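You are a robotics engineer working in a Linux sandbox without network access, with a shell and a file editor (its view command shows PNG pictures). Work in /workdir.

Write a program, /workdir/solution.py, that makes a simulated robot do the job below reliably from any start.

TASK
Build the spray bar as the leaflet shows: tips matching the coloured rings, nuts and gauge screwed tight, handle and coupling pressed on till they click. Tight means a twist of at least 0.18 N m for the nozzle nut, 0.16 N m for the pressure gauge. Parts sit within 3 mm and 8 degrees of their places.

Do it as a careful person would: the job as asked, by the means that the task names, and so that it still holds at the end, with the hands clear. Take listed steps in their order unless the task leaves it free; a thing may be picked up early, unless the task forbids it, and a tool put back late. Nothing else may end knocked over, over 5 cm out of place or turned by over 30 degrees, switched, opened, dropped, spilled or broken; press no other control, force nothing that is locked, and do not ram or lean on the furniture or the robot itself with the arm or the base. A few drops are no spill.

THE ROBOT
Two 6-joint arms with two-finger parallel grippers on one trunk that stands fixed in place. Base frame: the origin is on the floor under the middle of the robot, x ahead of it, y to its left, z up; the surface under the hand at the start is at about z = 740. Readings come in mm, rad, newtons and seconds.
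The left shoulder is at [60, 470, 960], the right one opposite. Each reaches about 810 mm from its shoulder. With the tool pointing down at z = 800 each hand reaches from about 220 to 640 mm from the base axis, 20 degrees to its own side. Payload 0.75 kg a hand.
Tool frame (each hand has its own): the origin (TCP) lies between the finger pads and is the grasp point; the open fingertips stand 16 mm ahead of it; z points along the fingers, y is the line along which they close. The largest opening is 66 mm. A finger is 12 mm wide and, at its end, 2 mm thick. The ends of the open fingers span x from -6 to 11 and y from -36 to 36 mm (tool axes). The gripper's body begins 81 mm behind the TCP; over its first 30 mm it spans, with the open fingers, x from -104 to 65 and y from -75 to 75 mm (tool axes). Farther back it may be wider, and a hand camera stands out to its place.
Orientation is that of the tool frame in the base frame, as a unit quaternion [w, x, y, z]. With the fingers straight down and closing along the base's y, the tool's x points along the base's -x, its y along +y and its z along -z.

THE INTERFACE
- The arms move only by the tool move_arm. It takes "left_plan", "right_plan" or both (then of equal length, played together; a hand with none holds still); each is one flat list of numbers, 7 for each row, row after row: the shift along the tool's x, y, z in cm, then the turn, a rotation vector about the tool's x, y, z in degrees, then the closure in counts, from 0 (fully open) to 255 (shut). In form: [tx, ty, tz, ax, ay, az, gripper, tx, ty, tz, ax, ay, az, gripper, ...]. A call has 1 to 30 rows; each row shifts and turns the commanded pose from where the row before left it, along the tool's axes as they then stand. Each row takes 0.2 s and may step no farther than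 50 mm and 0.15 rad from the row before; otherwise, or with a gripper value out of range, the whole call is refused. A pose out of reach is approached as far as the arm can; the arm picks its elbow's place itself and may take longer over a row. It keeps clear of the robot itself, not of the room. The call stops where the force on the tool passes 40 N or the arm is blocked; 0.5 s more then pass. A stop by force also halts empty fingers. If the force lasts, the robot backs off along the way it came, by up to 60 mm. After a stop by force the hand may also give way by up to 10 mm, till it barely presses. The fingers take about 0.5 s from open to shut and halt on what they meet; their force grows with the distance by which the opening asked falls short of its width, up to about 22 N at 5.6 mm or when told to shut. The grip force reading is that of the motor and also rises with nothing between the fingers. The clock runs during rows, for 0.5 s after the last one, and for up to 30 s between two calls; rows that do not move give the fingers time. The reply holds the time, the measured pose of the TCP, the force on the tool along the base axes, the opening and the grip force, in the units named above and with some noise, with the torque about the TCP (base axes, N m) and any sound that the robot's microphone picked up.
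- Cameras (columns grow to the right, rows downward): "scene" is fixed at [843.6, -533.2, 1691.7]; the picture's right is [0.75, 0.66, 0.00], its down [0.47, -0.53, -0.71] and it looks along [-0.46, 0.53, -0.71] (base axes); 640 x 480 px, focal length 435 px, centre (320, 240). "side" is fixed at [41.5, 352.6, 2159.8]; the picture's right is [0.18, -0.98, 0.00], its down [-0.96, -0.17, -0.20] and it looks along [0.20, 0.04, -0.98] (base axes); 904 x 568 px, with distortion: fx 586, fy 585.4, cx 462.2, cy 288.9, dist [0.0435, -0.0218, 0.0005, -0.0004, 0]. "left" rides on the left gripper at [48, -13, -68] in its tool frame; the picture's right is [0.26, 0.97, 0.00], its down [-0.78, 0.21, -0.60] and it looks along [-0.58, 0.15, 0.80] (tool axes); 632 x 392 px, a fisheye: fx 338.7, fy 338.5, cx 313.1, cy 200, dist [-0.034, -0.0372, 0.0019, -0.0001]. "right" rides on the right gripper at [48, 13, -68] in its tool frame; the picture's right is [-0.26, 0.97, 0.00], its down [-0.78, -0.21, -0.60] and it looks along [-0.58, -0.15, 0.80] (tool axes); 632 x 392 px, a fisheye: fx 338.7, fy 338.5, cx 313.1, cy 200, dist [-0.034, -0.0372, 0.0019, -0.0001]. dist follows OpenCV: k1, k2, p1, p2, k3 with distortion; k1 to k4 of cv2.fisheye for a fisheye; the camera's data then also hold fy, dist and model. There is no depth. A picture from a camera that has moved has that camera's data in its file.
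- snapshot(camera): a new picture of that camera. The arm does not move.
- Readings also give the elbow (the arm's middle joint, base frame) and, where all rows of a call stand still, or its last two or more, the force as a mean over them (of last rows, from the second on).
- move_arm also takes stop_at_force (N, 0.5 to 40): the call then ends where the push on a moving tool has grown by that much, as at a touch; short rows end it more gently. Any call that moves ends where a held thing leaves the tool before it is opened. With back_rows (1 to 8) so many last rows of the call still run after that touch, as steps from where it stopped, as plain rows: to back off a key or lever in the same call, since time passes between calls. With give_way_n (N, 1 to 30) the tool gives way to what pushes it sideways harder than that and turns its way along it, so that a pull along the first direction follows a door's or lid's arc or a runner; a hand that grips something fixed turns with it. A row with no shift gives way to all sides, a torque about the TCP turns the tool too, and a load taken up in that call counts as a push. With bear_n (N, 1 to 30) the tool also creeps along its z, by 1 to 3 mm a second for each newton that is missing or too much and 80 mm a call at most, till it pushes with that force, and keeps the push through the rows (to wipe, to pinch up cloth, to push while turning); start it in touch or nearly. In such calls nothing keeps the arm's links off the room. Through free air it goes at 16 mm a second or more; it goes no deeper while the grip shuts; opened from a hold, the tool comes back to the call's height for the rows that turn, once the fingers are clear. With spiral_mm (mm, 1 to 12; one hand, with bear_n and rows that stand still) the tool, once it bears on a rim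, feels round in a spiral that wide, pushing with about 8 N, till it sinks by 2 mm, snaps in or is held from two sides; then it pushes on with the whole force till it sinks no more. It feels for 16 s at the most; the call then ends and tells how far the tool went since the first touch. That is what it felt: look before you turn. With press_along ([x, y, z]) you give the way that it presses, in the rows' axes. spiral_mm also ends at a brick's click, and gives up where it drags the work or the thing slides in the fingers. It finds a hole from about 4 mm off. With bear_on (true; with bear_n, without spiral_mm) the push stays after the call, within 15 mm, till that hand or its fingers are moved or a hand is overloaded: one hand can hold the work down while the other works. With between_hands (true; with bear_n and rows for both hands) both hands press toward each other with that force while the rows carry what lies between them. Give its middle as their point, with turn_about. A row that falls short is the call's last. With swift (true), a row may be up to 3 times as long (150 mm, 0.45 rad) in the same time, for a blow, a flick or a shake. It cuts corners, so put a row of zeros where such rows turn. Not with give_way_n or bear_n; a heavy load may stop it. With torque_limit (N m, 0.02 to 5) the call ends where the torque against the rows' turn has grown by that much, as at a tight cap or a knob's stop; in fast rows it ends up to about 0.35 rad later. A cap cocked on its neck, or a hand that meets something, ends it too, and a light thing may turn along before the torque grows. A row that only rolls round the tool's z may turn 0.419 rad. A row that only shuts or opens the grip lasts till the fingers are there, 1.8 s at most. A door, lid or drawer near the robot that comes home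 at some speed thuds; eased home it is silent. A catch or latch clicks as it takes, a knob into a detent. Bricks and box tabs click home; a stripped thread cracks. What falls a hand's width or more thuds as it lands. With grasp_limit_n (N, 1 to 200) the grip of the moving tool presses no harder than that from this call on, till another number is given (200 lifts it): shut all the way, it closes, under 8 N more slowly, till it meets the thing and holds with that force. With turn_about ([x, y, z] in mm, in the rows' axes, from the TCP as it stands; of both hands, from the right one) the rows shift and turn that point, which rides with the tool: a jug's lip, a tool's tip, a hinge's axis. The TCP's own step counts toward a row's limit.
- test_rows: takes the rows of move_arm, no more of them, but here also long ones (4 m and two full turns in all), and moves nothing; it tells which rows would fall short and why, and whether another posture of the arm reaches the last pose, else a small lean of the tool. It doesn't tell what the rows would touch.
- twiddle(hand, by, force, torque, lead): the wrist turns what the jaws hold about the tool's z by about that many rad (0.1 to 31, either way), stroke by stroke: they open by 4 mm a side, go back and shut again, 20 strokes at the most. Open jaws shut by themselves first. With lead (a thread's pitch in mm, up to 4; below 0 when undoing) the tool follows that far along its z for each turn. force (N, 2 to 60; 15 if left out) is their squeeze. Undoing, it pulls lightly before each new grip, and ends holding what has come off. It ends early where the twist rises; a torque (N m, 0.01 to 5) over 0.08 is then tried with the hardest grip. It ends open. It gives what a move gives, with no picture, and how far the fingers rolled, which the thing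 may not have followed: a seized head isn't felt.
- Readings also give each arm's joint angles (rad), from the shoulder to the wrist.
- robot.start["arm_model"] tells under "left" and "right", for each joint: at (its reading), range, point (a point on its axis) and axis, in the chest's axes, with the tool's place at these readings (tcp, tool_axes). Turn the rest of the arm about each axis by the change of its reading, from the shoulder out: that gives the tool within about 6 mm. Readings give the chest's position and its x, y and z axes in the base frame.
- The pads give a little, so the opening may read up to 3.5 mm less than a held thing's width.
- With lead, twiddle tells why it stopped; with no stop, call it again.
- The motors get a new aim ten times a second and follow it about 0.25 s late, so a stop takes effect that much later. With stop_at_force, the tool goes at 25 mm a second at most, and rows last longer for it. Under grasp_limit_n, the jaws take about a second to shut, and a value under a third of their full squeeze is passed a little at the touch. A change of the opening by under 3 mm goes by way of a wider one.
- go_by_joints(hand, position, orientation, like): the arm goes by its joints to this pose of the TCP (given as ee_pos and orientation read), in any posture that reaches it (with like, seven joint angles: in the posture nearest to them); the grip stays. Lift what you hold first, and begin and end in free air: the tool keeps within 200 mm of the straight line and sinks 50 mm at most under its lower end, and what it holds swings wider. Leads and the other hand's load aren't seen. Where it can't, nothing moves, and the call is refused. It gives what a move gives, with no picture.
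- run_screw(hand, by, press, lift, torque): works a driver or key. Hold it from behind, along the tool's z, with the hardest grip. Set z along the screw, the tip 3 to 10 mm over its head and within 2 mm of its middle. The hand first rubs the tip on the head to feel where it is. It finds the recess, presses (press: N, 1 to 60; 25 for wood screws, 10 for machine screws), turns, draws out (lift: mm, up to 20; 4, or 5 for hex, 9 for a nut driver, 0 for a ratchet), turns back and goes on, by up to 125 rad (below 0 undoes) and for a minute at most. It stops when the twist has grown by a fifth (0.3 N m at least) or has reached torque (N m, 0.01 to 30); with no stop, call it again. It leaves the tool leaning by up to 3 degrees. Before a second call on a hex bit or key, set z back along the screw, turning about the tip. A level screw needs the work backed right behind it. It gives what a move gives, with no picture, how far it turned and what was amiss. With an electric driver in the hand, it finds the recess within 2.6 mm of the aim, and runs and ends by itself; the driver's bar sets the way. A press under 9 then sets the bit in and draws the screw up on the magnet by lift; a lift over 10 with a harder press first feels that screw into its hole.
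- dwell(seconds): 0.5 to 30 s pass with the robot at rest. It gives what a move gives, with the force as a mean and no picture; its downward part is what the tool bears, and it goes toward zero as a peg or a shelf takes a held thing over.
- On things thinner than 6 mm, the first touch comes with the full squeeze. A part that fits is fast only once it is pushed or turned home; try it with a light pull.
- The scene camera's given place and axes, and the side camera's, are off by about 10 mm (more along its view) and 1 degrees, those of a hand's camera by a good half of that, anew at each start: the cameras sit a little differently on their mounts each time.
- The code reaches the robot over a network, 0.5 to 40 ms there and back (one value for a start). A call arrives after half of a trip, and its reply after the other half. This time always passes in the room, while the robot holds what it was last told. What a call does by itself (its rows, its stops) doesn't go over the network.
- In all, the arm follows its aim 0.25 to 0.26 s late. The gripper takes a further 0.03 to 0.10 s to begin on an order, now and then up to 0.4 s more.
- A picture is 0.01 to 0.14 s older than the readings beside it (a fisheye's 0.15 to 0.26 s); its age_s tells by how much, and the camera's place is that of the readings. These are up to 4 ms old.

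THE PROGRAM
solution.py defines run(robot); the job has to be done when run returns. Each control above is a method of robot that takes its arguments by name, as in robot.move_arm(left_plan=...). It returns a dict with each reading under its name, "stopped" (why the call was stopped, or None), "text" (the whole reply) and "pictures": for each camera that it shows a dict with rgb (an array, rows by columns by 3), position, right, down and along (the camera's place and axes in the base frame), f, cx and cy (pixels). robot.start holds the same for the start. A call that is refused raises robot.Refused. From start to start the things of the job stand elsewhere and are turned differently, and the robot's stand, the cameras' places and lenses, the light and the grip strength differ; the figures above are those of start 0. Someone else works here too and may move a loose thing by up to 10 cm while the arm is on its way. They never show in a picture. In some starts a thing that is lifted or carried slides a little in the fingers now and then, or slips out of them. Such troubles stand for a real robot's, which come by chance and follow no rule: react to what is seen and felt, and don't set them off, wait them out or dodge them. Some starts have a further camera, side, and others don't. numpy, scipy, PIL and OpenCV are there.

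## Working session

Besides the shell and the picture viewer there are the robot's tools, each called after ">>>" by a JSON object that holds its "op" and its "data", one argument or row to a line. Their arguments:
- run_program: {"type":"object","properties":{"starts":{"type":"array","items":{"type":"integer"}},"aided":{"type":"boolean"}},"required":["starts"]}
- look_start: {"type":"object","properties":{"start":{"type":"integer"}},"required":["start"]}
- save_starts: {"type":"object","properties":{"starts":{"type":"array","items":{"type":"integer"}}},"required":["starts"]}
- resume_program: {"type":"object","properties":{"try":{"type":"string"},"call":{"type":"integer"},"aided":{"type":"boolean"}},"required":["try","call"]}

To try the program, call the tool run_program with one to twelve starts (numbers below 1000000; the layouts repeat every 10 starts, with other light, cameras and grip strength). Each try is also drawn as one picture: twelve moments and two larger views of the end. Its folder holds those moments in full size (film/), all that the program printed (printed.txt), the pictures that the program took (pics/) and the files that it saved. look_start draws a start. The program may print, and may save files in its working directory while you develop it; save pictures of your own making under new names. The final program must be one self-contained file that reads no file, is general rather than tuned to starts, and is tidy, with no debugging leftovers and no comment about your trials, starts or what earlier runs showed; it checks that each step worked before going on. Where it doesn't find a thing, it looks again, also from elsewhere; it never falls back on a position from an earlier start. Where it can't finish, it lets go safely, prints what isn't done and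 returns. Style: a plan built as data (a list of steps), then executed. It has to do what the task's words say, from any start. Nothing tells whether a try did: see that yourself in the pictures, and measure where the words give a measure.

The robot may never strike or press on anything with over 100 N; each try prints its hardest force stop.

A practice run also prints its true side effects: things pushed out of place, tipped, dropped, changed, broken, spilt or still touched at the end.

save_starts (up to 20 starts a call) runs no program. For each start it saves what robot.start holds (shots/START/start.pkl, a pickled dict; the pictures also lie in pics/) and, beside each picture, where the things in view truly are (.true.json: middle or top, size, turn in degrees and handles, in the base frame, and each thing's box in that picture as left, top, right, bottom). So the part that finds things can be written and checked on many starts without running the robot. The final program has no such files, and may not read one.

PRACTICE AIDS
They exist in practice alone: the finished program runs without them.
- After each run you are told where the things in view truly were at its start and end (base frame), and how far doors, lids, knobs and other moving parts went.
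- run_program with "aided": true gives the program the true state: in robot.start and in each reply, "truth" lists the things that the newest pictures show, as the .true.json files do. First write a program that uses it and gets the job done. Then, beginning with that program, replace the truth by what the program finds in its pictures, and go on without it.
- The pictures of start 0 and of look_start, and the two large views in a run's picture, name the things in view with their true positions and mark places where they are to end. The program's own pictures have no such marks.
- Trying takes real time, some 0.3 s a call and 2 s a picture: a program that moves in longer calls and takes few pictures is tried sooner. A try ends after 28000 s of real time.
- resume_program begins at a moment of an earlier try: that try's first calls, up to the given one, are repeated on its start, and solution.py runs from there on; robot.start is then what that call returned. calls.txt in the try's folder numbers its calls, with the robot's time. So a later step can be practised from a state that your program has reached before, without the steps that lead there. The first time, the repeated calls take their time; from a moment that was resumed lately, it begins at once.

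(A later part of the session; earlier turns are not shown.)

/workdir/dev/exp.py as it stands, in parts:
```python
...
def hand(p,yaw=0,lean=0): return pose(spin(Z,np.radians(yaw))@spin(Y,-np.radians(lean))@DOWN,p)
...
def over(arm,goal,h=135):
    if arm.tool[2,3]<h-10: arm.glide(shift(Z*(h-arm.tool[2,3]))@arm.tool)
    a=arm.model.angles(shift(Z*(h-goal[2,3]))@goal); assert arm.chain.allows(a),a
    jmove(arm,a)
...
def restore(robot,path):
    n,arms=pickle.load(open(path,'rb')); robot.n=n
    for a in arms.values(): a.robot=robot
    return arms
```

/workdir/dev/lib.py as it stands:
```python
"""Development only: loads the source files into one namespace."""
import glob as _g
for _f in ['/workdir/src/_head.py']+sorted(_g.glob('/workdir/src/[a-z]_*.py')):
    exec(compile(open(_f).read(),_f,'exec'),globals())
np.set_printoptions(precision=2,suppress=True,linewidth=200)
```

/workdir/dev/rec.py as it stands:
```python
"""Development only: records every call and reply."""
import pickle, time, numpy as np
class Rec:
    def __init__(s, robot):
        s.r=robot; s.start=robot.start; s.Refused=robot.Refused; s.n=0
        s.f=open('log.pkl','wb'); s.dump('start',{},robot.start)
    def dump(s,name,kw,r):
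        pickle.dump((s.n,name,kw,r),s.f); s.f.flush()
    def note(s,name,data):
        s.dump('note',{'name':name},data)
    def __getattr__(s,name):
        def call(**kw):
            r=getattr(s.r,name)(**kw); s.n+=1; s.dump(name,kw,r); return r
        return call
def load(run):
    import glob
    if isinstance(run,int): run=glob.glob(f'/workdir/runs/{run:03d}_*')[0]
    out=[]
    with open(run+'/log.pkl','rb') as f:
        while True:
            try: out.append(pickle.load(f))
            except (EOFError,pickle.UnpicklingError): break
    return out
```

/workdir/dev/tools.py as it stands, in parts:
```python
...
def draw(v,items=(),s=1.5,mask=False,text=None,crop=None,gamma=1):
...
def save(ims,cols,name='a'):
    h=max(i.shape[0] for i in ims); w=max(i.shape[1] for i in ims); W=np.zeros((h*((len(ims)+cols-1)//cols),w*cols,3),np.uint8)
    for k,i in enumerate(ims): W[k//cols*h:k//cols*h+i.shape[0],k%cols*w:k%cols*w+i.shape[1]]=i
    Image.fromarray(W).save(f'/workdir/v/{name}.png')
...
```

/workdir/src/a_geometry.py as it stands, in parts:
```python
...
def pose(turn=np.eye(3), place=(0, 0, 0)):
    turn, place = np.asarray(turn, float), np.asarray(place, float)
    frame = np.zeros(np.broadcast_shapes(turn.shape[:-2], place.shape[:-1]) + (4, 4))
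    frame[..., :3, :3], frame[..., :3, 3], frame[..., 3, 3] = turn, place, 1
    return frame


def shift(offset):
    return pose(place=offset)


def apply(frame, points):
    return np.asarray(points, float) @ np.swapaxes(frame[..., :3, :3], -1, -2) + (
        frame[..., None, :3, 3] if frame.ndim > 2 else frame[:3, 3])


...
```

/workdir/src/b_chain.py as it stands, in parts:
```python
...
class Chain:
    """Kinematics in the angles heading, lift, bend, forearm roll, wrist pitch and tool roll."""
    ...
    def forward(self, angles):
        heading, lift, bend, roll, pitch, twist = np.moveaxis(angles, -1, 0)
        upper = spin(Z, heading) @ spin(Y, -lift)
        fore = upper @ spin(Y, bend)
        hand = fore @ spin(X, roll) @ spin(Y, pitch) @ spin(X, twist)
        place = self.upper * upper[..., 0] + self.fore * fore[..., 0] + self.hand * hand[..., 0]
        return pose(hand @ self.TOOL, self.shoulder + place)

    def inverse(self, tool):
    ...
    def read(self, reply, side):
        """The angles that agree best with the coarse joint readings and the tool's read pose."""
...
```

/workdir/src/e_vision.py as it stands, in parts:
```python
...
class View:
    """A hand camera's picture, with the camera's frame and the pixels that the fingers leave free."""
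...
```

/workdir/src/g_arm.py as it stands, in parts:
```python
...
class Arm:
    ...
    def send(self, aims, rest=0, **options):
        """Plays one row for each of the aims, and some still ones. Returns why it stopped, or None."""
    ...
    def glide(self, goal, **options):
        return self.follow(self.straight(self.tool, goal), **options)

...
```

```bash
cd /workdir/dev; cat > stepshow.py <<'E'
from tools import *
run,h,n0,n1=sys.argv[1],sys.argv[2],int(sys.argv[3]),int(sys.argv[4])
L=load('/workdir/runs/'+run); st=pickle.load(open('/workdir/shots/0/start.pkl','rb')); ch=Chain(st,h); np.set_printoptions(formatter={'float':'{:5.1f}'.format})
cmd=None
for n,name,kw,r in L[1:]:
    if name!='move_arm' or h+'_plan' not in kw: continue
    q=ch.read(r,h)
    if cmd is None or n<=n0: cmd=T0=ch.forward(q); q0=q; c0=ch.inverse(cmd); continue
    for row in np.reshape(kw[h+'_plan'],(-1,7)): cmd=cmd@pose(rot(np.radians(row[3:6])),row[:3]*10)
    if n<=n1: print(n,'c',(cmd-T0)[:3,3],'p',np.array(r[h+'_ee_pos'])-T0[:3,3],'dc',(ch.inverse(cmd)-c0)*1000,'q',(q-q0)*1000)
E
python3 stepshow.py 008_start0 right 20 108
```

```text
21 c [  0.0   0.0   0.0] p [ -0.1  -0.0  -0.2] dc [  0.0   0.0   0.0   0.0   0.0   0.0] q [  0.4  -0.3   0.1  -0.9   0.1   0.4]
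22 c [  0.0   0.0   0.0] p [ -0.2  -0.1  -0.5] dc [  0.0   0.0   0.0   0.0   0.0   0.0] q [  0.4  -0.6   0.6  -0.9  -0.1   0.4]
23 c [  0.0   0.0   0.0] p [ -0.2  -0.1  -1.1] dc [  0.0   0.0   0.0   0.0   0.0   0.0] q [  0.3  -2.1   0.0  -0.6   0.2   0.2]
24 c [  0.0   0.0   0.0] p [ -0.3  -0.1  -1.3] dc [  0.0   0.0   0.0   0.0   0.0   0.0] q [  0.4  -1.9   1.0  -0.5  -0.6   0.3]
25 c [  0.0   0.0   0.0] p [ -0.3  -0.1  -1.5] dc [  0.0   0.0   0.0   0.0   0.0   0.0] q [  0.4  -2.1   1.4  -0.5  -1.3   0.3]
26 c [  0.0   0.0   0.0] p [ -0.7  -0.2  -1.8] dc [  0.0   0.0   0.0   0.0   0.0   0.0] q [  0.6  -2.1   2.4  -0.4  -1.3   0.4]
27 c [  0.0   0.0   0.0] p [ -0.8  -0.2  -2.0] dc [  0.0   0.0   0.0   0.0   0.0   0.0] q [  0.7  -2.6   2.3  -0.4  -1.2   0.5]
28 c [  0.0   0.0   0.0] p [ -0.8  -0.2  -2.1] dc [  0.0   0.0   0.0   0.0   0.0   0.0] q [  0.6  -3.0   2.0  -0.1  -0.6   0.4]
29 c [  0.5  -0.0  -0.0] p [ -0.7  -0.5  -2.8] dc [ -0.6  -1.4  -2.5   0.0   1.1  -0.6] q [  0.1  -4.0   2.4  -0.2  -1.3   0.1]
30 c [  1.0  -0.0  -0.0] p [ -0.8  -0.5  -3.0] dc [ -1.2  -2.8  -5.1   0.0   2.2  -1.2] q [  0.2  -4.4   2.5  -0.2  -1.3   0.2]
31 c [  1.5  -0.0  -0.0] p [ -1.2  -0.6  -4.3] dc [ -1.8  -4.3  -7.6   0.1   3.3  -1.8] q [  0.6  -6.9   2.6  -0.3  -0.5   0.4]
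32 c [  2.0  -0.0  -0.0] p [ -1.1  -0.6  -4.3] dc [ -2.4  -5.7 -10.2   0.1   4.5  -2.4] q [  0.5  -7.0   2.4  -0.3  -0.6   0.3]
33 c [  2.5  -0.0  -0.0] p [ -1.1  -0.8  -6.1] dc [ -3.0  -7.1 -12.7   0.1   5.6  -3.0] q [  0.1 -10.6   2.1  -0.1  -1.3   0.1]
34 c [  3.0  -0.0  -0.0] p [ -0.1   0.2  -5.8] dc [ -3.6  -8.5 -15.3   0.1   6.7  -3.7] q [  0.5 -12.7  -2.7  -0.3  -1.5   0.4]
35 c [  3.5  -0.0  -0.0] p [  0.0   0.3  -5.8] dc [ -4.2 -10.0 -17.8   0.1   7.9  -4.3] q [  0.5 -13.4  -3.8  -0.3  -1.1   0.4]
36 c [  4.0  -0.0  -0.0] p [  0.9   1.0  -5.6] dc [ -4.8 -11.4 -20.4   0.2   9.0  -4.9] q [  0.6 -16.9 -10.8  -0.5   2.1  -1.1]
37 c [  4.5  -0.0  -0.0] p [  1.1   1.0  -5.6] dc [ -5.4 -12.9 -23.0   0.2  10.1  -5.5] q [  0.4 -17.5 -12.0  -0.5   2.5  -1.2]
38 c [  5.0  -0.0  -0.0] p [  1.2   1.0  -5.5] dc [ -6.0 -14.3 -25.6   0.2  11.3  -6.1] q [  0.3 -17.4 -12.2  -0.5   2.6  -1.3]
39 c [  5.5  -0.0  -0.0] p [  1.4   1.2  -5.3] dc [ -6.6 -15.8 -28.2   0.2  12.4  -6.7] q [  0.3 -18.5 -14.7  -0.5   4.3  -1.2]
40 c [  6.0  -0.0  -0.0] p [  2.6   1.6  -6.0] dc [ -7.2 -17.2 -30.8   0.2  13.6  -7.3] q [ -0.3 -23.5 -21.5  -0.7   6.1  -1.6]
41 c [  6.5  -0.0  -0.0] p [  2.7   1.7  -5.9] dc [ -7.8 -18.7 -33.4   0.3  14.7  -7.9] q [ -0.3 -24.1 -22.8  -0.7   6.8  -1.6]
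42 c [  7.0  -0.0  -0.0] p [  3.7   1.1  -5.3] dc [ -8.3 -20.1 -36.0   0.3  15.9  -8.5] q [ -2.7 -25.0 -26.5  -0.2   9.7  -2.8]
43 c [  6.5  -0.0  -0.0] p [  3.8   1.1  -5.2] dc [ -7.8 -18.7 -33.4   0.3  14.7  -7.9] q [ -2.8 -25.0 -26.7  -0.2   9.7  -2.9]
44 c [  6.0  -0.0  -0.0] p [  3.9   1.2  -5.2] dc [ -7.2 -17.2 -30.8   0.2  13.6  -7.3] q [ -2.8 -25.5 -27.8  -0.2  10.2  -2.8]
45 c [  5.5  -0.0  -0.0] p [  3.9   1.2  -5.3] dc [ -6.6 -15.8 -28.2   0.2  12.4  -6.7] q [ -2.8 -25.7 -27.8  -0.2  10.1  -2.8]
46 c [  5.0  -0.0  -0.0] p [  3.9   1.2  -5.4] dc [ -6.0 -14.3 -25.6   0.2  11.3  -6.1] q [ -2.8 -25.9 -27.7  -0.2  10.0  -2.8]
47 c [  4.5  -0.0  -0.0] p [  3.8   1.1  -5.8] dc [ -5.4 -12.9 -23.0   0.2  10.1  -5.5] q [ -2.8 -25.7 -25.9  -0.2   8.1  -2.9]
48 c [  4.0  -0.0  -0.0] p [  3.7   0.9  -6.3] dc [ -4.8 -11.4 -20.4   0.2   9.0  -4.9] q [ -3.0 -26.2 -25.3  -0.3   7.7  -2.9]
49 c [  3.5  -0.0  -0.0] p [  3.5   0.7  -6.6] dc [ -4.2 -10.0 -17.8   0.1   7.9  -4.3] q [ -3.0 -25.9 -23.7  -0.3   7.0  -3.0]
50 c [  3.0  -0.0  -0.0] p [  2.0  -0.4  -9.4] dc [ -3.6  -8.5 -15.3   0.1   6.7  -3.7] q [ -3.0 -26.8 -15.6  -0.1   4.0  -2.6]
51 c [  2.5  -0.0  -0.0] p [  2.0  -0.5  -9.4] dc [ -3.0  -7.1 -12.7   0.1   5.6  -3.0] q [ -3.1 -26.7 -15.4  -0.1   4.1  -2.7]
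52 c [  2.0  -0.0  -0.0] p [  1.9  -0.5  -9.5] dc [ -2.4  -5.7 -10.2   0.1   4.5  -2.4] q [ -3.0 -26.7 -15.2  -0.1   4.0  -2.7]
53 c [  1.5  -0.0  -0.0] p [  1.7  -0.4  -9.6] dc [ -1.8  -4.3  -7.6   0.1   3.3  -1.8] q [ -2.6 -26.4 -14.2  -0.3   3.4  -1.5]
54 c [  1.0  -0.0  -0.0] p [  0.5  -1.3 -11.7] dc [ -1.2  -2.8  -5.1   0.0   2.2  -1.2] q [ -2.4 -26.6  -7.2  -0.4   0.7  -1.4]
55 c [  0.5  -0.0  -0.0] p [  0.4  -1.3 -11.8] dc [ -0.6  -1.4  -2.5   0.0   1.1  -0.6] q [ -2.3 -26.3  -6.2  -0.4   0.1  -1.3]
56 c [  0.0   0.0   0.0] p [  0.3  -1.3 -11.8] dc [  0.0   0.0   0.0   0.0   0.0   0.0] q [ -2.2 -26.2  -6.0  -0.3   0.1  -1.3]
57 c [  0.0   0.5  -0.0] p [ -0.8  -0.1 -11.7] dc [  0.8  -1.1  -2.0  -0.0   0.9   0.8] q [  0.7 -25.7  -5.4   0.1  -0.1   0.7]
58 c [  0.0   1.0  -0.0] p [ -0.9  -0.1 -11.8] dc [  1.5  -2.2  -4.0  -0.0   1.7   1.5] q [  0.8 -25.8  -5.2   0.1  -0.1   0.8]
59 c [  0.0   1.5  -0.0] p [ -1.2   0.2 -11.8] dc [  2.3  -3.3  -6.0  -0.1   2.6   2.3] q [  1.8 -25.7  -5.1  -0.2  -0.1   2.3]
60 c [  0.0   2.0  -0.0] p [ -1.2   0.2 -11.7] dc [  3.1  -4.5  -8.0  -0.1   3.5   3.1] q [  1.8 -25.3  -4.7  -0.2  -0.2   2.3]
61 c [  0.0   2.5  -0.0] p [ -1.4   0.5 -11.4] dc [  3.8  -5.6 -10.0  -0.1   4.4   3.9] q [  2.4 -24.5  -4.4   0.1  -0.9   3.4]
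62 c [  0.0   3.0  -0.0] p [ -1.7   1.0 -11.3] dc [  4.6  -6.7 -12.0  -0.1   5.3   4.6] q [  3.4 -24.4  -4.6   0.5  -0.8   3.9]
63 c [  0.0   3.5  -0.0] p [ -1.7   1.2 -11.5] dc [  5.4  -7.8 -14.0  -0.2   6.2   5.4] q [  3.6 -24.9  -4.9   0.5  -1.2   4.0]
64 c [  0.0   4.0  -0.0] p [ -1.8   2.0 -11.2] dc [  6.1  -9.0 -16.0  -0.2   7.1   6.2] q [  5.1 -25.0  -6.0   0.3  -1.2   5.8]
65 c [  0.0   4.5  -0.0] p [ -2.4   2.5 -11.0] dc [  6.9 -10.1 -18.0  -0.2   7.9   6.9] q [  6.6 -25.0  -6.7   0.3   0.2   7.0]
66 c [  0.0   5.0  -0.0] p [ -2.3   2.6 -10.8] dc [  7.6 -11.2 -20.1  -0.2   8.8   7.7] q [  6.6 -24.8  -7.1   0.3   0.3   7.1]
67 c [  0.0   5.5  -0.0] p [ -1.8   3.8  -9.3] dc [  8.4 -12.4 -22.1  -0.2   9.7   8.5] q [  7.7 -24.4 -11.6   0.4   1.1   7.3]
68 c [  0.0   6.0  -0.0] p [ -1.7   4.0  -9.2] dc [  9.2 -13.5 -24.1  -0.3  10.6   9.2] q [  8.0 -24.9 -12.9   0.2   1.7   7.6]
69 c [  0.0   6.5  -0.0] p [ -1.5   5.1  -7.8] dc [  9.9 -14.7 -26.2  -0.3  11.5  10.0] q [  9.5 -24.4 -16.8  -0.0   3.7   9.3]
70 c [  0.0   7.0  -0.0] p [ -1.4   5.2  -7.7] dc [ 10.7 -15.8 -28.2  -0.3  12.5  10.7] q [  9.5 -24.7 -17.6  -0.0   3.9   9.3]
71 c [  0.0   6.5  -0.0] p [ -1.3   5.3  -7.6] dc [  9.9 -14.7 -26.2  -0.3  11.5  10.0] q [  9.5 -25.4 -19.3  -0.0   5.4   9.3]
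72 c [  0.0   6.0  -0.0] p [ -1.3   5.4  -7.5] dc [  9.2 -13.5 -24.1  -0.3  10.6   9.2] q [  9.7 -25.3 -19.5   0.0   5.5   9.4]
73 c [  0.0   5.5  -0.0] p [ -1.2   5.4  -7.5] dc [  8.4 -12.4 -22.1  -0.2   9.7   8.5] q [  9.6 -25.4 -19.7  -0.0   5.4   9.3]
74 c [  0.0   5.0  -0.0] p [ -1.2   5.4  -7.5] dc [  7.6 -11.2 -20.1  -0.2   8.8   7.7] q [  9.6 -25.4 -19.7  -0.0   5.4   9.3]
75 c [  0.0   4.5  -0.0] p [ -1.3   5.4  -7.6] dc [  6.9 -10.1 -18.0  -0.2   7.9   6.9] q [  9.7 -25.5 -19.5   0.0   5.4   9.4]
76 c [  0.0   4.0  -0.0] p [ -1.3   5.3  -7.6] dc [  6.1  -9.0 -16.0  -0.2   7.1   6.2] q [  9.5 -25.4 -19.3  -0.0   5.4   9.3]
77 c [  0.0   3.5  -0.0] p [ -1.3   5.3  -7.6] dc [  5.4  -7.8 -14.0  -0.2   6.2   5.4] q [  9.5 -25.4 -19.3  -0.0   5.4   9.3]
78 c [  0.0   3.0  -0.0] p [ -1.8   4.9  -8.3] dc [  4.6  -6.7 -12.0  -0.1   5.3   4.6] q [  9.4 -25.5 -17.1   0.3   5.3   9.2]
79 c [  0.0   2.5  -0.0] p [ -1.7   4.8  -8.8] dc [  3.8  -5.6 -10.0  -0.1   4.4   3.9] q [  9.2 -25.9 -16.0   0.3   3.5   7.1]
80 c [  0.0   2.0  -0.0] p [ -1.8   4.8  -8.9] dc [  3.1  -4.5  -8.0  -0.1   3.5   3.1] q [  9.3 -25.9 -15.8   0.3   3.4   7.2]
81 c [  0.0   1.5  -0.0] p [ -2.9   4.0 -10.0] dc [  2.3  -3.3  -6.0  -0.1   2.6   2.3] q [  9.4 -25.3 -10.7   0.1   3.2   7.3]
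82 c [  0.0   1.0  -0.0] p [ -2.9   3.9 -10.1] dc [  1.5  -2.2  -4.0  -0.0   1.7   1.5] q [  9.3 -25.3 -10.5   0.1   3.1   7.2]
83 c [  0.0   0.5  -0.0] p [ -2.2   2.8 -10.5] dc [  0.8  -1.1  -2.0  -0.0   0.9   0.8] q [  6.9 -25.3  -9.0   0.2   2.0   5.4]
84 c [  0.0   0.0   0.0] p [ -2.7   2.5 -11.2] dc [  0.0   0.0   0.0   0.0   0.0   0.0] q [  7.0 -24.6  -5.3   0.2  -0.4   5.4]
85 c [ -0.0  -0.0  -2.5] p [ -2.6   2.4 -12.5] dc [ -0.0  -2.8   3.7  -0.0  -6.5   0.0] q [  6.9 -24.8  -1.1  -0.2  -7.2   5.5]
86 c [ -0.0  -0.0  -5.0] p [ -1.5   2.0 -12.9] dc [ -0.0  -5.7   7.2  -0.0 -13.0   0.0] q [  5.0 -24.3   1.3  -0.3 -13.9   3.5]
87 c [ -0.0  -0.1  -7.5] p [ -0.8   2.4 -13.9] dc [ -0.0  -8.7  10.7  -0.0 -19.4   0.0] q [  4.9 -25.2   3.3  -0.7 -20.4   3.6]
88 c [ -0.1  -0.1 -10.0] p [ -0.8   2.4 -15.0] dc [ -0.0 -11.7  14.2  -0.0 -25.8   0.1] q [  4.7 -25.4   6.9  -0.2 -26.4   3.4]
89 c [ -0.1  -0.1 -12.5] p [ -0.6   2.6 -16.2] dc [ -0.0 -14.7  17.5  -0.0 -32.2   0.1] q [  5.0 -25.7  10.5  -0.9 -33.4   3.7]
90 c [ -0.1  -0.1 -15.0] p [ -0.3   2.7 -16.8] dc [ -0.0 -17.8  20.7  -0.0 -38.5   0.1] q [  4.6 -25.7  12.9  -0.4 -38.9   3.4]
91 c [ -0.1  -0.1 -17.5] p [ -0.5   2.6 -19.2] dc [ -0.1 -21.0  23.9  -0.1 -44.9   0.1] q [  4.7 -27.4  18.4  -0.3 -46.5   3.4]
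92 c [ -0.1  -0.1 -20.0] p [ -1.3   2.0 -23.2] dc [ -0.1 -24.2  27.0  -0.1 -51.1   0.1] q [  4.9 -31.4  25.1  -0.9 -54.0   3.7]
93 c [ -0.1  -0.2 -22.5] p [ -0.9   2.4 -24.5] dc [ -0.1 -27.4  30.0  -0.1 -57.4   0.1] q [  4.8 -33.5  25.9  -0.3 -59.3   3.5]
94 c [ -0.2  -0.2 -25.0] p [ -1.4   1.7 -26.8] dc [ -0.1 -30.7  32.9  -0.1 -63.6   0.1] q [  4.7 -34.6  32.2  -1.3 -65.8   3.7]
95 c [ -0.1  -0.2 -22.5] p [ -1.7   1.5 -27.7] dc [ -0.1 -27.4  30.0  -0.1 -57.4   0.1] q [  4.7 -36.2  32.6  -1.0 -65.6   3.6]
96 c [ -0.1  -0.1 -20.0] p [ -2.7   0.9 -27.8] dc [ -0.1 -24.2  27.0  -0.1 -51.1   0.1] q [  4.7 -36.3  32.5  -0.5 -59.5   3.5]
97 c [ -0.1  -0.1 -17.5] p [ -3.4   0.1 -27.8] dc [ -0.1 -21.0  23.9  -0.1 -44.9   0.1] q [  4.3 -36.6  32.0  -0.5 -53.6   3.3]
98 c [ -0.1  -0.1 -15.0] p [ -3.9  -0.3 -27.5] dc [ -0.0 -17.8  20.7  -0.0 -38.5   0.1] q [  4.1 -36.5  31.0   0.2 -48.5   3.0]
99 c [ -0.1  -0.1 -12.5] p [ -4.6  -1.1 -26.8] dc [ -0.0 -14.7  17.5  -0.0 -32.2   0.1] q [  4.2 -35.9  29.6  -1.0 -41.1   3.3]
100 c [ -0.1  -0.1 -10.0] p [ -5.0  -1.0 -25.7] dc [ -0.0 -11.7  14.2  -0.0 -25.8   0.1] q [  4.5 -35.9  25.7  -0.1 -33.7   3.3]
101 c [ -0.0  -0.1  -7.5] p [ -4.8  -0.7 -23.9] dc [ -0.0  -8.7  10.7  -0.0 -19.4   0.0] q [  4.9 -35.0  20.7  -1.0 -27.2   3.7]
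102 c [ -0.0  -0.0  -5.0] p [ -5.0  -1.4 -23.4] dc [ -0.0  -5.7   7.2  -0.0 -13.0   0.0] q [  4.0 -34.9  19.1  -0.5 -21.8   3.1]
103 c [ -0.0  -0.0  -2.5] p [ -4.6  -1.1 -21.6] dc [ -0.0  -2.8   3.7  -0.0  -6.5   0.0] q [  4.0 -34.9  12.7  -0.5 -14.8   3.1]
104 c [  0.0   0.0   0.0] p [ -4.4  -0.8 -19.5] dc [  0.0   0.0   0.0   0.0   0.0   0.0] q [  4.4 -34.2   6.7  -1.0  -6.5   3.4]
105 c [  0.0   0.0   0.0] p [ -4.0  -0.7 -18.8] dc [  0.0   0.0   0.0   0.0   0.0   0.0] q [  3.9 -33.3   5.7  -0.5  -6.6   3.0]
106 c [  0.0   0.0   0.0] p [ -3.6  -0.4 -18.3] dc [  0.0   0.0   0.0   0.0   0.0   0.0] q [  4.0 -33.1   4.3  -0.9  -6.9   3.1]
107 c [  0.0   0.0   0.0] p [ -3.5  -0.1 -17.4] dc [  0.0   0.0   0.0   0.0   0.0   0.0] q [  4.4 -32.0   3.2  -1.1  -5.8   3.4]
108 c [  0.0   0.0   0.0] p [ -3.3  -0.0 -16.9] dc [  0.0   0.0   0.0   0.0   0.0   0.0] q [  4.3 -31.5   2.2  -1.2  -5.1   3.4]
```

```bash
cd /workdir/dev; cat >> tools.py <<'E'
def noted(run):
    """views of a run with the frames and fits that were noted"""
    L=load('/workdir/runs/'+run); out=[]; last=None
    for n,name,kw,r in L:
        if isinstance(r,dict) and 'left_ee_pos' in r: last=r
        if name=='snapshot' and kw['camera'] in('left','right'):
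            h=kw['camera']; v=View(r['pictures'][h],None,last[h+'_width']); v.h=h; v.n=n; v.items=[]; v.note=None; out.append(v)
        if name=='note' and kw['name']=='view': out[-1].frame,out[-1].note=r
        if name=='note' and kw['name']=='fit': out[-1].items.append(r[1:])
    return out
E
python3 - <<'E'
from tools import *
V=[v for v in noted('007_start0') if v.items][:2]; ims=[]
for v in V:
    P=apply(v.items[0][1],[0,0,15]); ims+= [draw(v,[],s=5,crop=(P,60)),draw(v,v.items+[(BOARD,np.eye(4))],s=5,crop=(P,60))]
save(ims,2)
E
```

```text
(no output)
```

View /workdir/v/a.png

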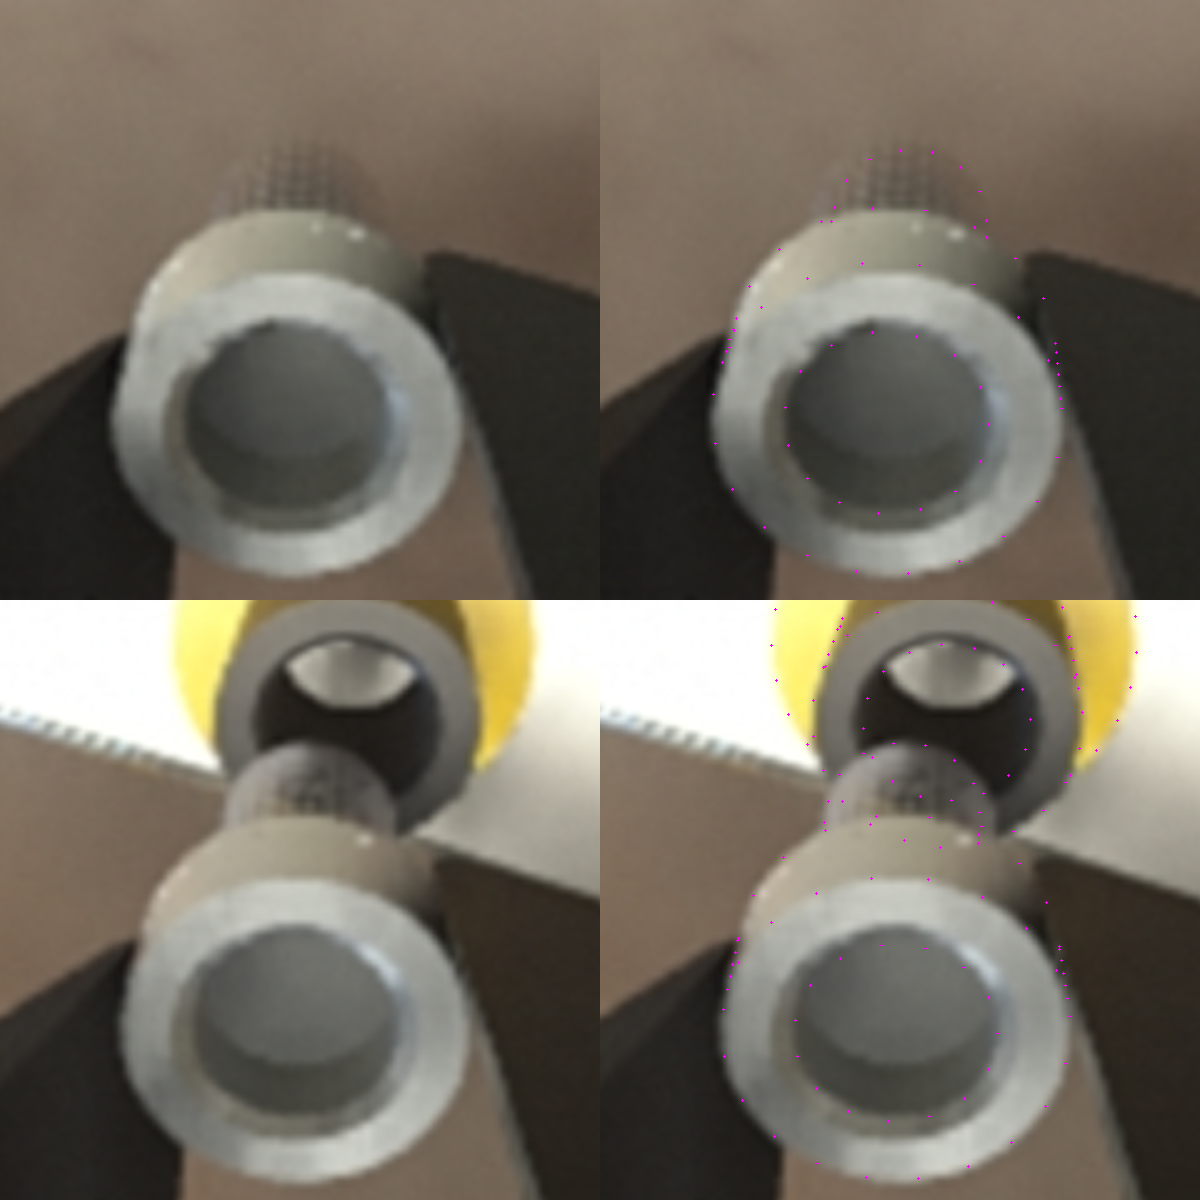

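```bash
cd /workdir; cat > solution.py <<'E'
import sys; sys.path.insert(0,'/workdir/dev')
from exp import *
def run(robot):
    robot=Rec(robot); arms=restore(robot,'/workdir/runs/007_start0/c0.pkl'); L,R=arms.values()
    G=hand((0,-70,135),35); over(R,G,160); R.glide(G,pace=.4)
    for j,s in ((4,1),(4,-1),(3,1),(3,-1)):
        for i in range(12): R.send([R.aim+np.eye(6)[j]*s*0.0015])
    a0=R.aim.copy(); back=np.array([12,50,-35,15,25,15])/1000
    rng=np.random.default_rng(0)
    for i in range(14):
        d=rng.normal(size=3)*(i>=5); T=R.chain.forward(a0); T[:3,3]+=d; a=R.chain.inverse(T)
        R.send([a+back,a+back,a+back*.5,a+back*.2,a])
    print('done',robot.n)
E
```

```text
(no output)
```

>>> {"op": "resume_program", "data": {
  "try": "007_start0",
  "call": 18
}}

```text
start 0: the program ran to its end; ended at 95 s after 64 calls; force stops 0; side effects: none; picture: runs/009_start0/film.png
truly, at the start (base frame, mm): nozzle strainer middle [283.0, -54.0, 764.0], turned 147.0 degrees; red spray tip middle [304.0, -131.0, 759.0], turned 51.0 degrees; nozzle strainer middle [382.0, 194.0, 764.0], turned -36.0 degrees; yellow spray tip middle [574.0, -7.0, 759.0], turned 126.0 degrees; nozzle strainer middle [304.0, 0.0, 764.0], turned -163.0 degrees; blue spray tip middle [574.0, -271.0, 759.0], turned 57.0 degrees; nozzle strainer middle [542.0, 161.0, 764.0], turned -89.0 degrees; yellow spray tip middle [562.0, -218.0, 759.0], turned 41.0 degrees; nozzle strainer middle [292.0, 83.0, 764.0], turned -167.0 degrees; red spray tip middle [387.0, -360.0, 759.0], turned 129.0 degrees; nozzle nut middle [358.0, 342.0, 760.0], turned -151.0 degrees; nozzle nut middle [517.0, 264.0, 760.0], turned 13.0 degrees; nozzle nut middle [649.0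, 256.0, 752.0], turned -41.0 degrees; nozzle nut middle [274.0, 265.0, 760.0], turned -24.0 degrees; nozzle nut middle [639.0, 164.0, 752.0], turned 27.0 degrees; pressure gauge middle [317.0, -405.0, 771.0], turned 141.0 degrees
truly, at the end (base frame, mm): nozzle strainer middle [283.0, -54.0, 764.0], turned 147.0 degrees; red spray tip middle [304.0, -131.0, 759.0], turned 51.0 degrees; nozzle strainer middle [382.0, 194.0, 764.0], turned -36.0 degrees; yellow spray tip middle [574.0, -7.0, 759.0], turned 126.0 degrees; nozzle strainer middle [304.0, 0.0, 764.0], turned -163.0 degrees; blue spray tip middle [574.0, -271.0, 759.0], turned 57.0 degrees; nozzle strainer middle [542.0, 161.0, 764.0], turned -89.0 degrees; yellow spray tip middle [562.0, -218.0, 759.0], turned 41.0 degrees; nozzle strainer middle [292.0, 83.0, 764.0], turned -167.0 degrees; red spray tip middle [387.0, -360.0, 759.0], turned 129.0 degrees; nozzle nut middle [358.0, 342.0, 760.0], turned -151.0 degrees; nozzle nut middle [517.0, 264.0, 760.0], turned 13.0 degrees; nozzle nut middle [649.0, 256.0, 752.0], turned -41.0 degrees; nozzle nut middle [274.0, 265.0, 760.0], turned -24.0 degrees; nozzle nut middle [639.0, 164.0, 752.0], turned 27.0 degrees; pressure gauge middle [317.0, -405.0, 771.0], turned 141.0 degrees
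done 82
```

```bash
cd /workdir/dev; python3 stepshow.py 009_start0 right 20 108
```

```text
21 c [ -0.2  -0.2  -0.0] p [ -0.1   0.0  -1.5] dc [  0.0  -0.0  -0.0  -0.0   1.5   0.0] q [  0.4  -3.0  -0.1  -0.5  -0.6   0.3]
22 c [ -0.5  -0.4  -0.0] p [ -0.2   0.3  -1.9] dc [  0.0  -0.0  -0.0  -0.0   3.0   0.0] q [  1.0  -3.4   0.5  -0.7  -2.3   0.7]
23 c [ -0.7  -0.6  -0.0] p [ -1.0   0.2  -3.6] dc [  0.0  -0.0  -0.0  -0.0   4.5   0.0] q [  1.9  -3.3   6.5  -0.7  -7.4   2.1]
24 c [ -0.9  -0.7  -0.0] p [ -1.2   0.2  -4.4] dc [  0.0  -0.0  -0.0  -0.0   6.0   0.0] q [  2.0  -4.9   6.5  -0.3  -7.2   2.1]
25 c [ -1.2  -0.9  -0.0] p [ -1.2   0.1  -4.5] dc [  0.0  -0.0  -0.0  -0.0   7.5   0.0] q [  1.9  -5.3   6.0  -0.3  -6.4   2.0]
26 c [ -1.4  -1.1  -0.0] p [ -1.3   0.1  -4.6] dc [  0.0  -0.0  -0.0  -0.0   9.0   0.0] q [  1.8  -5.9   5.5   0.1  -5.4   1.9]
27 c [ -1.6  -1.3  -0.0] p [ -1.5   0.0  -4.8] dc [  0.0  -0.0  -0.0  -0.0  10.5   0.0] q [  1.9  -5.9   6.1   0.1  -5.4   2.0]
28 c [ -1.9  -1.5  -0.1] p [ -1.6  -0.1  -4.9] dc [  0.0  -0.0  -0.0  -0.0  12.0   0.0] q [  2.1  -6.2   6.1  -0.5  -4.5   2.1]
29 c [ -2.1  -1.7  -0.1] p [ -1.8  -0.3  -4.9] dc [  0.0  -0.0  -0.0  -0.0  13.5   0.0] q [  2.0  -5.6   7.1  -0.5  -4.5   2.1]
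30 c [ -2.4  -1.9  -0.1] p [ -4.1  -2.1  -6.3] dc [  0.0  -0.0  -0.0  -0.0  15.0   0.0] q [  2.1  -8.1   7.3  -0.7   8.8   2.5]
31 c [ -2.6  -2.0  -0.1] p [ -4.1  -2.1  -6.3] dc [  0.0  -0.0  -0.0  -0.0  16.5   0.0] q [  2.1  -8.1   7.3  -0.7   8.8   2.5]
32 c [ -2.8  -2.2  -0.1] p [ -4.1  -2.0  -6.3] dc [  0.0  -0.0  -0.0  -0.0  18.0   0.0] q [  2.2  -8.4   6.7  -0.7   9.0   2.6]
33 c [ -2.6  -2.0  -0.1] p [ -4.1  -2.0  -6.4] dc [  0.0  -0.0  -0.0  -0.0  16.5   0.0] q [  2.2  -8.6   6.8  -0.7   8.9   2.6]
34 c [ -2.4  -1.9  -0.1] p [ -4.1  -2.0  -6.4] dc [  0.0  -0.0  -0.0  -0.0  15.0   0.0] q [  2.2  -8.6   6.8  -0.7   8.9   2.6]
35 c [ -2.1  -1.7  -0.1] p [ -4.1  -2.0  -6.4] dc [  0.0  -0.0  -0.0  -0.0  13.5   0.0] q [  2.4  -8.6   6.8  -1.0   8.9   1.3]
36 c [ -1.9  -1.5  -0.1] p [ -3.6  -1.6  -6.4] dc [  0.0  -0.0  -0.0  -0.0  12.0   0.0] q [  2.5  -9.1   6.0  -1.4   6.9   1.5]
37 c [ -1.6  -1.3  -0.0] p [ -3.4  -1.4  -6.4] dc [  0.0  -0.0  -0.0  -0.0  10.5   0.0] q [  2.6  -9.4   5.3  -1.4   6.6   1.5]
38 c [ -1.4  -1.1  -0.0] p [ -3.4  -1.4  -6.5] dc [  0.0  -0.0  -0.0  -0.0   9.0   0.0] q [  2.4  -9.1   6.1  -0.8   5.1   1.3]
39 c [ -1.2  -0.9  -0.0] p [ -3.4  -1.3  -6.5] dc [  0.0  -0.0   0.0  -0.0   7.5   0.0] q [  2.5  -9.2   5.9  -0.8   5.0   1.3]
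40 c [ -0.9  -0.7  -0.0] p [ -3.4  -1.3  -6.5] dc [  0.0  -0.0   0.0  -0.0   6.0   0.0] q [  2.5  -9.2   5.9  -0.8   5.0   1.3]
41 c [ -0.7  -0.6  -0.0] p [ -3.0  -0.9  -6.5] dc [  0.0  -0.0   0.0  -0.0   4.5   0.0] q [  2.8  -9.5   5.5  -1.1   2.9   1.5]
42 c [ -0.5  -0.4  -0.0] p [ -2.9  -0.9  -6.6] dc [  0.0  -0.0   0.0  -0.0   3.0   0.0] q [  2.7  -9.7   5.4  -1.1   2.8   1.5]
43 c [ -0.2  -0.2  -0.0] p [ -3.1  -0.9  -6.7] dc [  0.0  -0.0   0.0  -0.0   1.5   0.0] q [  2.9 -10.1   5.0  -1.1   3.4   1.6]
44 c [  0.0   0.0  -0.0] p [ -2.6  -0.5  -6.7] dc [ -0.0  -0.0   0.0  -0.0  -0.0   0.0] q [  2.7 -10.1   5.2  -0.5   0.1   1.4]
45 c [ -0.2   0.2  -0.0] p [ -2.6  -0.5  -6.7] dc [ -0.0  -0.0   0.0   1.5   0.0   0.0] q [  2.7 -10.1   5.2  -0.5   0.1   1.4]
46 c [ -0.4   0.4  -0.0] p [ -2.4  -0.3  -6.7] dc [ -0.0  -0.0   0.0   3.0   0.0   0.0] q [  2.7 -10.4   4.5  -0.5  -0.2   1.4]
47 c [ -0.5   0.7  -0.0] p [ -2.4   1.6  -6.7] dc [ -0.0  -0.0   0.0   4.5   0.0   0.0] q [  3.0 -10.7   4.0   6.4  -5.3  -0.9]
48 c [ -0.7   0.9  -0.0] p [ -2.5   1.6  -6.9] dc [ -0.0  -0.0   0.0   6.0   0.0   0.1] q [  2.9 -11.0   4.3   7.2  -5.4  -1.1]
49 c [ -0.9   1.1  -0.0] p [ -2.5   1.6  -7.0] dc [ -0.0  -0.0  -0.0   7.5   0.0   0.1] q [  2.9 -11.1   4.3   7.2  -5.5  -1.1]
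50 c [ -1.1   1.3   0.0] p [ -2.5   1.5  -7.1] dc [ -0.0  -0.0  -0.0   9.0   0.0   0.1] q [  2.8 -10.8   5.3   7.2  -6.2  -1.2]
51 c [ -1.2   1.6   0.0] p [ -2.6   1.6  -7.1] dc [ -0.0  -0.0  -0.0  10.5   0.0   0.1] q [  3.0 -10.5   5.9   7.3  -7.1  -1.1]
52 c [ -1.4   1.8   0.0] p [ -2.6   1.6  -7.2] dc [ -0.0  -0.0  -0.0  12.0   0.0   0.1] q [  3.0 -11.0   5.5   7.3  -6.9  -1.1]
53 c [ -1.6   2.0   0.0] p [ -3.4   2.5  -7.3] dc [ -0.0  -0.0  -0.0  13.5   0.0   0.1] q [  2.6 -11.3   5.2  14.5  -6.2   1.5]
54 c [ -1.8   2.2   0.0] p [ -3.4   2.5  -7.3] dc [ -0.0  -0.0  -0.0  15.0   0.0   0.2] q [  2.3 -11.8   4.2  15.5  -5.1   2.0]
55 c [ -1.9   2.5   0.0] p [ -3.4   2.6  -7.2] dc [ -0.0  -0.0  -0.0  16.4   0.0   0.2] q [  2.6 -11.7   4.1  15.2  -5.1   3.1]
56 c [ -2.1   2.7   0.0] p [ -3.4   2.6  -7.3] dc [ -0.0  -0.0  -0.0  17.9   0.0   0.2] q [  2.5 -11.9   4.1  15.5  -5.2   4.1]
57 c [ -1.9   2.5   0.0] p [ -3.4   2.7  -7.3] dc [ -0.0  -0.0  -0.0  16.4   0.0   0.2] q [  2.6 -12.0   3.9  15.5  -5.3   4.1]
58 c [ -1.8   2.2   0.0] p [ -3.3   2.7  -7.3] dc [ -0.0  -0.0  -0.0  15.0   0.0   0.2] q [  2.5 -12.1   3.8  15.5  -5.3   4.1]
59 c [ -1.6   2.0   0.0] p [ -3.3   2.7  -7.3] dc [ -0.0  -0.0  -0.0  13.5   0.0   0.1] q [  2.5 -12.1   3.8  15.5  -5.3   4.1]
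60 c [ -1.4   1.8   0.0] p [ -3.3   2.8  -7.2] dc [ -0.0  -0.0  -0.0  12.0   0.0   0.1] q [  2.6 -12.4   2.8  15.5  -4.7   4.1]
61 c [ -1.2   1.6   0.0] p [ -3.2   2.8  -7.2] dc [ -0.0  -0.0  -0.0  10.5   0.0   0.1] q [  2.5 -12.5   2.6  15.5  -4.7   4.1]
62 c [ -1.1   1.3   0.0] p [ -2.6   1.9  -6.9] dc [ -0.0  -0.0  -0.0   9.0   0.0   0.1] q [  2.6 -12.2   2.0   9.6  -3.3   4.1]
63 c [ -0.9   1.1  -0.0] p [ -2.6   1.9  -6.9] dc [ -0.0  -0.0  -0.0   7.5   0.0   0.1] q [  2.6 -12.2   2.0   9.6  -3.3   4.1]
64 c [ -0.7   0.9  -0.0] p [ -2.5   2.0  -6.9] dc [ -0.0  -0.0  -0.0   6.0   0.0   0.1] q [  2.6 -12.7   1.3   9.6  -3.1   4.1]
65 c [ -0.5   0.7  -0.0] p [ -2.5   2.0  -6.9] dc [ -0.0  -0.0  -0.0   4.5   0.0   0.0] q [  2.6 -13.1   0.5   9.6  -2.5   4.1]
66 c [ -0.4   0.4  -0.0] p [ -2.5   2.0  -6.9] dc [ -0.0  -0.0  -0.0   3.0   0.0   0.0] q [  2.6 -13.1   0.5   9.6  -2.5   4.1]
67 c [ -0.2   0.2  -0.0] p [ -2.5   1.9  -7.0] dc [ -0.0  -0.0  -0.0   1.5   0.0   0.0] q [  2.5 -13.2   0.7   9.6  -2.6   4.0]
68 c [  0.0   0.0  -0.0] p [ -1.8   1.0  -7.2] dc [ -0.0  -0.0  -0.0   0.0   0.0  -0.0] q [  2.7 -13.6   0.8   2.8  -2.7  -0.0]
69 c [  0.0   0.0  -0.0] p [ -1.7   3.1  -1.8] dc [ -0.0  -0.0  -0.0  -0.0   0.0  -0.0] q [  6.5  -4.4  -1.6   0.7  -2.4   2.3]
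70 c [  0.0   0.0  -0.0] p [ -2.4   4.0  -0.7] dc [ -0.0  -0.0  -0.0  -0.0   0.0  -0.0] q [  7.9  -1.5  -0.2   3.2  -3.7   9.3]
71 c [  0.0   0.0  -0.0] p [ -2.1   4.4  -1.9] dc [ -0.0  -0.0  -0.0  -0.0   0.0  -0.0] q [  9.1  -6.2  -4.2   0.7  -1.3   8.9]
72 c [  0.0   0.0  -0.0] p [ -2.9   3.9  -2.1] dc [ -0.0  -0.0  -0.0  -0.0   0.0  -0.0] q [  7.9   1.1   9.4   4.5 -14.1   3.3]
73 c [  0.0   0.0  -0.0] p [ -2.7   2.8  -1.3] dc [ -0.0  -0.0  -0.0  -0.0   0.0  -0.0] q [  7.3   1.4   7.2   1.0  -8.1   1.6]
74 c [ -0.7  -0.5  -0.3] p [ -1.9   1.5  -1.7] dc [  0.0   3.0   6.4  -0.0  -3.4   0.1] q [  3.5   3.5  12.2   3.1 -12.9   5.5]
75 c [  0.4   1.0  -0.1] p [ -1.1   3.9  -2.4] dc [  1.1  -3.7  -6.1  -0.0   2.4   1.1] q [  6.7  -9.2  -8.0   1.3   0.1   8.1]
76 c [  1.4  -0.7   0.3] p [  0.3   2.2  -1.5] dc [ -2.7  -2.1  -4.9   0.1   2.8  -2.7] q [  2.2  -5.2  -4.1   2.6  -4.6  -0.3]
77 c [  0.9   0.1  -0.7] p [ -0.5   4.6  -2.5] dc [ -0.9  -3.6  -3.8   0.0   0.2  -1.0] q [  6.5 -12.3 -13.4   3.1   1.8   7.6]
78 c [ -0.9  -0.5   0.2] p [ -2.2   2.7  -1.0] dc [  0.4   3.9   6.1  -0.0  -2.2   0.4] q [  6.3   1.1   5.6   1.3  -7.4   2.1]
79 c [ -1.0  -0.2  -0.2] p [ -2.5   2.1  -1.9] dc [  0.9   3.2   6.2  -0.0  -3.0   0.9] q [  5.5   0.6   7.8   2.3  -7.9   1.4]
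80 c [  0.5   0.2   0.4] p [ -0.6   4.0  -0.5] dc [ -0.3  -1.7  -4.2   0.0   2.5  -0.3] q [  5.9  -4.8  -6.9   2.7  -2.3   1.6]
81 c [ -0.6  -0.1   0.8] p [ -3.1   4.9   0.3] dc [  0.6   3.0   2.6  -0.0   0.4   0.6] q [ 10.3  -1.6  -3.7   2.7   2.0  12.4]
82 c [  1.5  -1.2   1.5] p [ -0.1   2.1   1.0] dc [ -3.7   0.1  -5.1   0.1   5.2  -3.8] q [  1.6  -2.7  -8.3   4.8   4.7   2.4]
```

```bash
cd /workdir; cat > solution.py <<'E'
import sys; sys.path.insert(0,'/workdir/dev')
from exp import *
def run(robot):
    robot=Rec(robot); arms=restore(robot,'/workdir/runs/007_start0/c0.pkl'); L,R=arms.values()
    G=hand((0,-70,135),35); over(R,G,160); R.glide(G,pace=.4)
    a0=R.aim.copy(); back=np.array([12,50,-35,15,25,15])/1000
    rng=np.random.default_rng(0)
    for name,fr,opt in (('big',[1,1,0],{}),('slow',[1,1,.3,.25,.2,.15,.1,.05,0],{}),('rest',[1,1,.5,.2,0,0,0,0],{}),('saf',[1,1,.3,0],dict(stop_at_force=39)),('swift',[1,1,.5,.2,0],dict(swift=True))):
        out=[]; t=R.reply['time']
        for i in range(9):
            d=rng.normal(size=3)*(i>=4); T=R.chain.forward(a0); T[:3,3]+=d; a=R.chain.inverse(T)
            R.send([a+back*f for f in fr],**opt); out.append(np.r_[gap(R.chain.forward(R.angles)@shift(Z*40),T@shift(Z*40))[:3],(R.angles-a)*1000])
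        out=np.array(out); print(name,'%.1f s'%((R.reply['time']-t)/9),'mean',out.mean(0),'sd',out.std(0)); print(out[:,:3].T)
E
python3 - <<'E'
import sys; sys.path.insert(0,'/workdir/dev')
from rec import load
for n,name,kw,r in load('/workdir/runs/007_start0'):
    if n==45 and name=='move_arm': print(kw, r['text'])
E
```

```text
{'right_plan': [0.0, -0.0, 0.0, -0.0, -0.0, -0.0, 127.5]} time: 71.5
left_ee_pos: [336.4, 450.5, 948.3]
left_orientation: [0.0, -0.003, 1.0, -0.001]
left_force: [0.7, 0.0, -0.3]
left_mean force: [0.96, -0.02, -0.45]
left_torque: [0.02, 0.0, -0.03]
left_width: 65.9
left_gripper_force: 0.0
left_joint angles: [0.07, -0.19, 0.0, 2.166, 0.002, 1.168, 0.073]
left_elbow: [62.2, 470.1, 1265.9]
right_ee_pos: [478.3, -144.5, 859.0]
right_orientation: [0.033, -0.299, 0.953, 0.033]
right_force: [3.9, 2.3, 1.0]
right_mean force: [3.87, 3.33, 1.01]
right_torque: [-0.25, 0.19, 0.04]
right_width: 32.8
right_gripper_force: 0.1
right_joint angles: [0.646, 0.661, 0.0, 1.258, 0.045, 1.138, 0.019]
right_elbow: [245.0, -331.0, 1159.9]
right hand out of reach, approached as far as the arm can: row 1 (row 1: the arm can't take that pose from this posture; short by 0.0 mm and 0.052 rad)
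right joints allow a turn about the tool's z of: [2.967, -2.967]
chest position: [0.0, 0.2, 960.0]
chest axes: [[1.0, 0.0, 0.0], [0.0, 1.0, 0.0], [0.0, 0.0, 1.0]]
```

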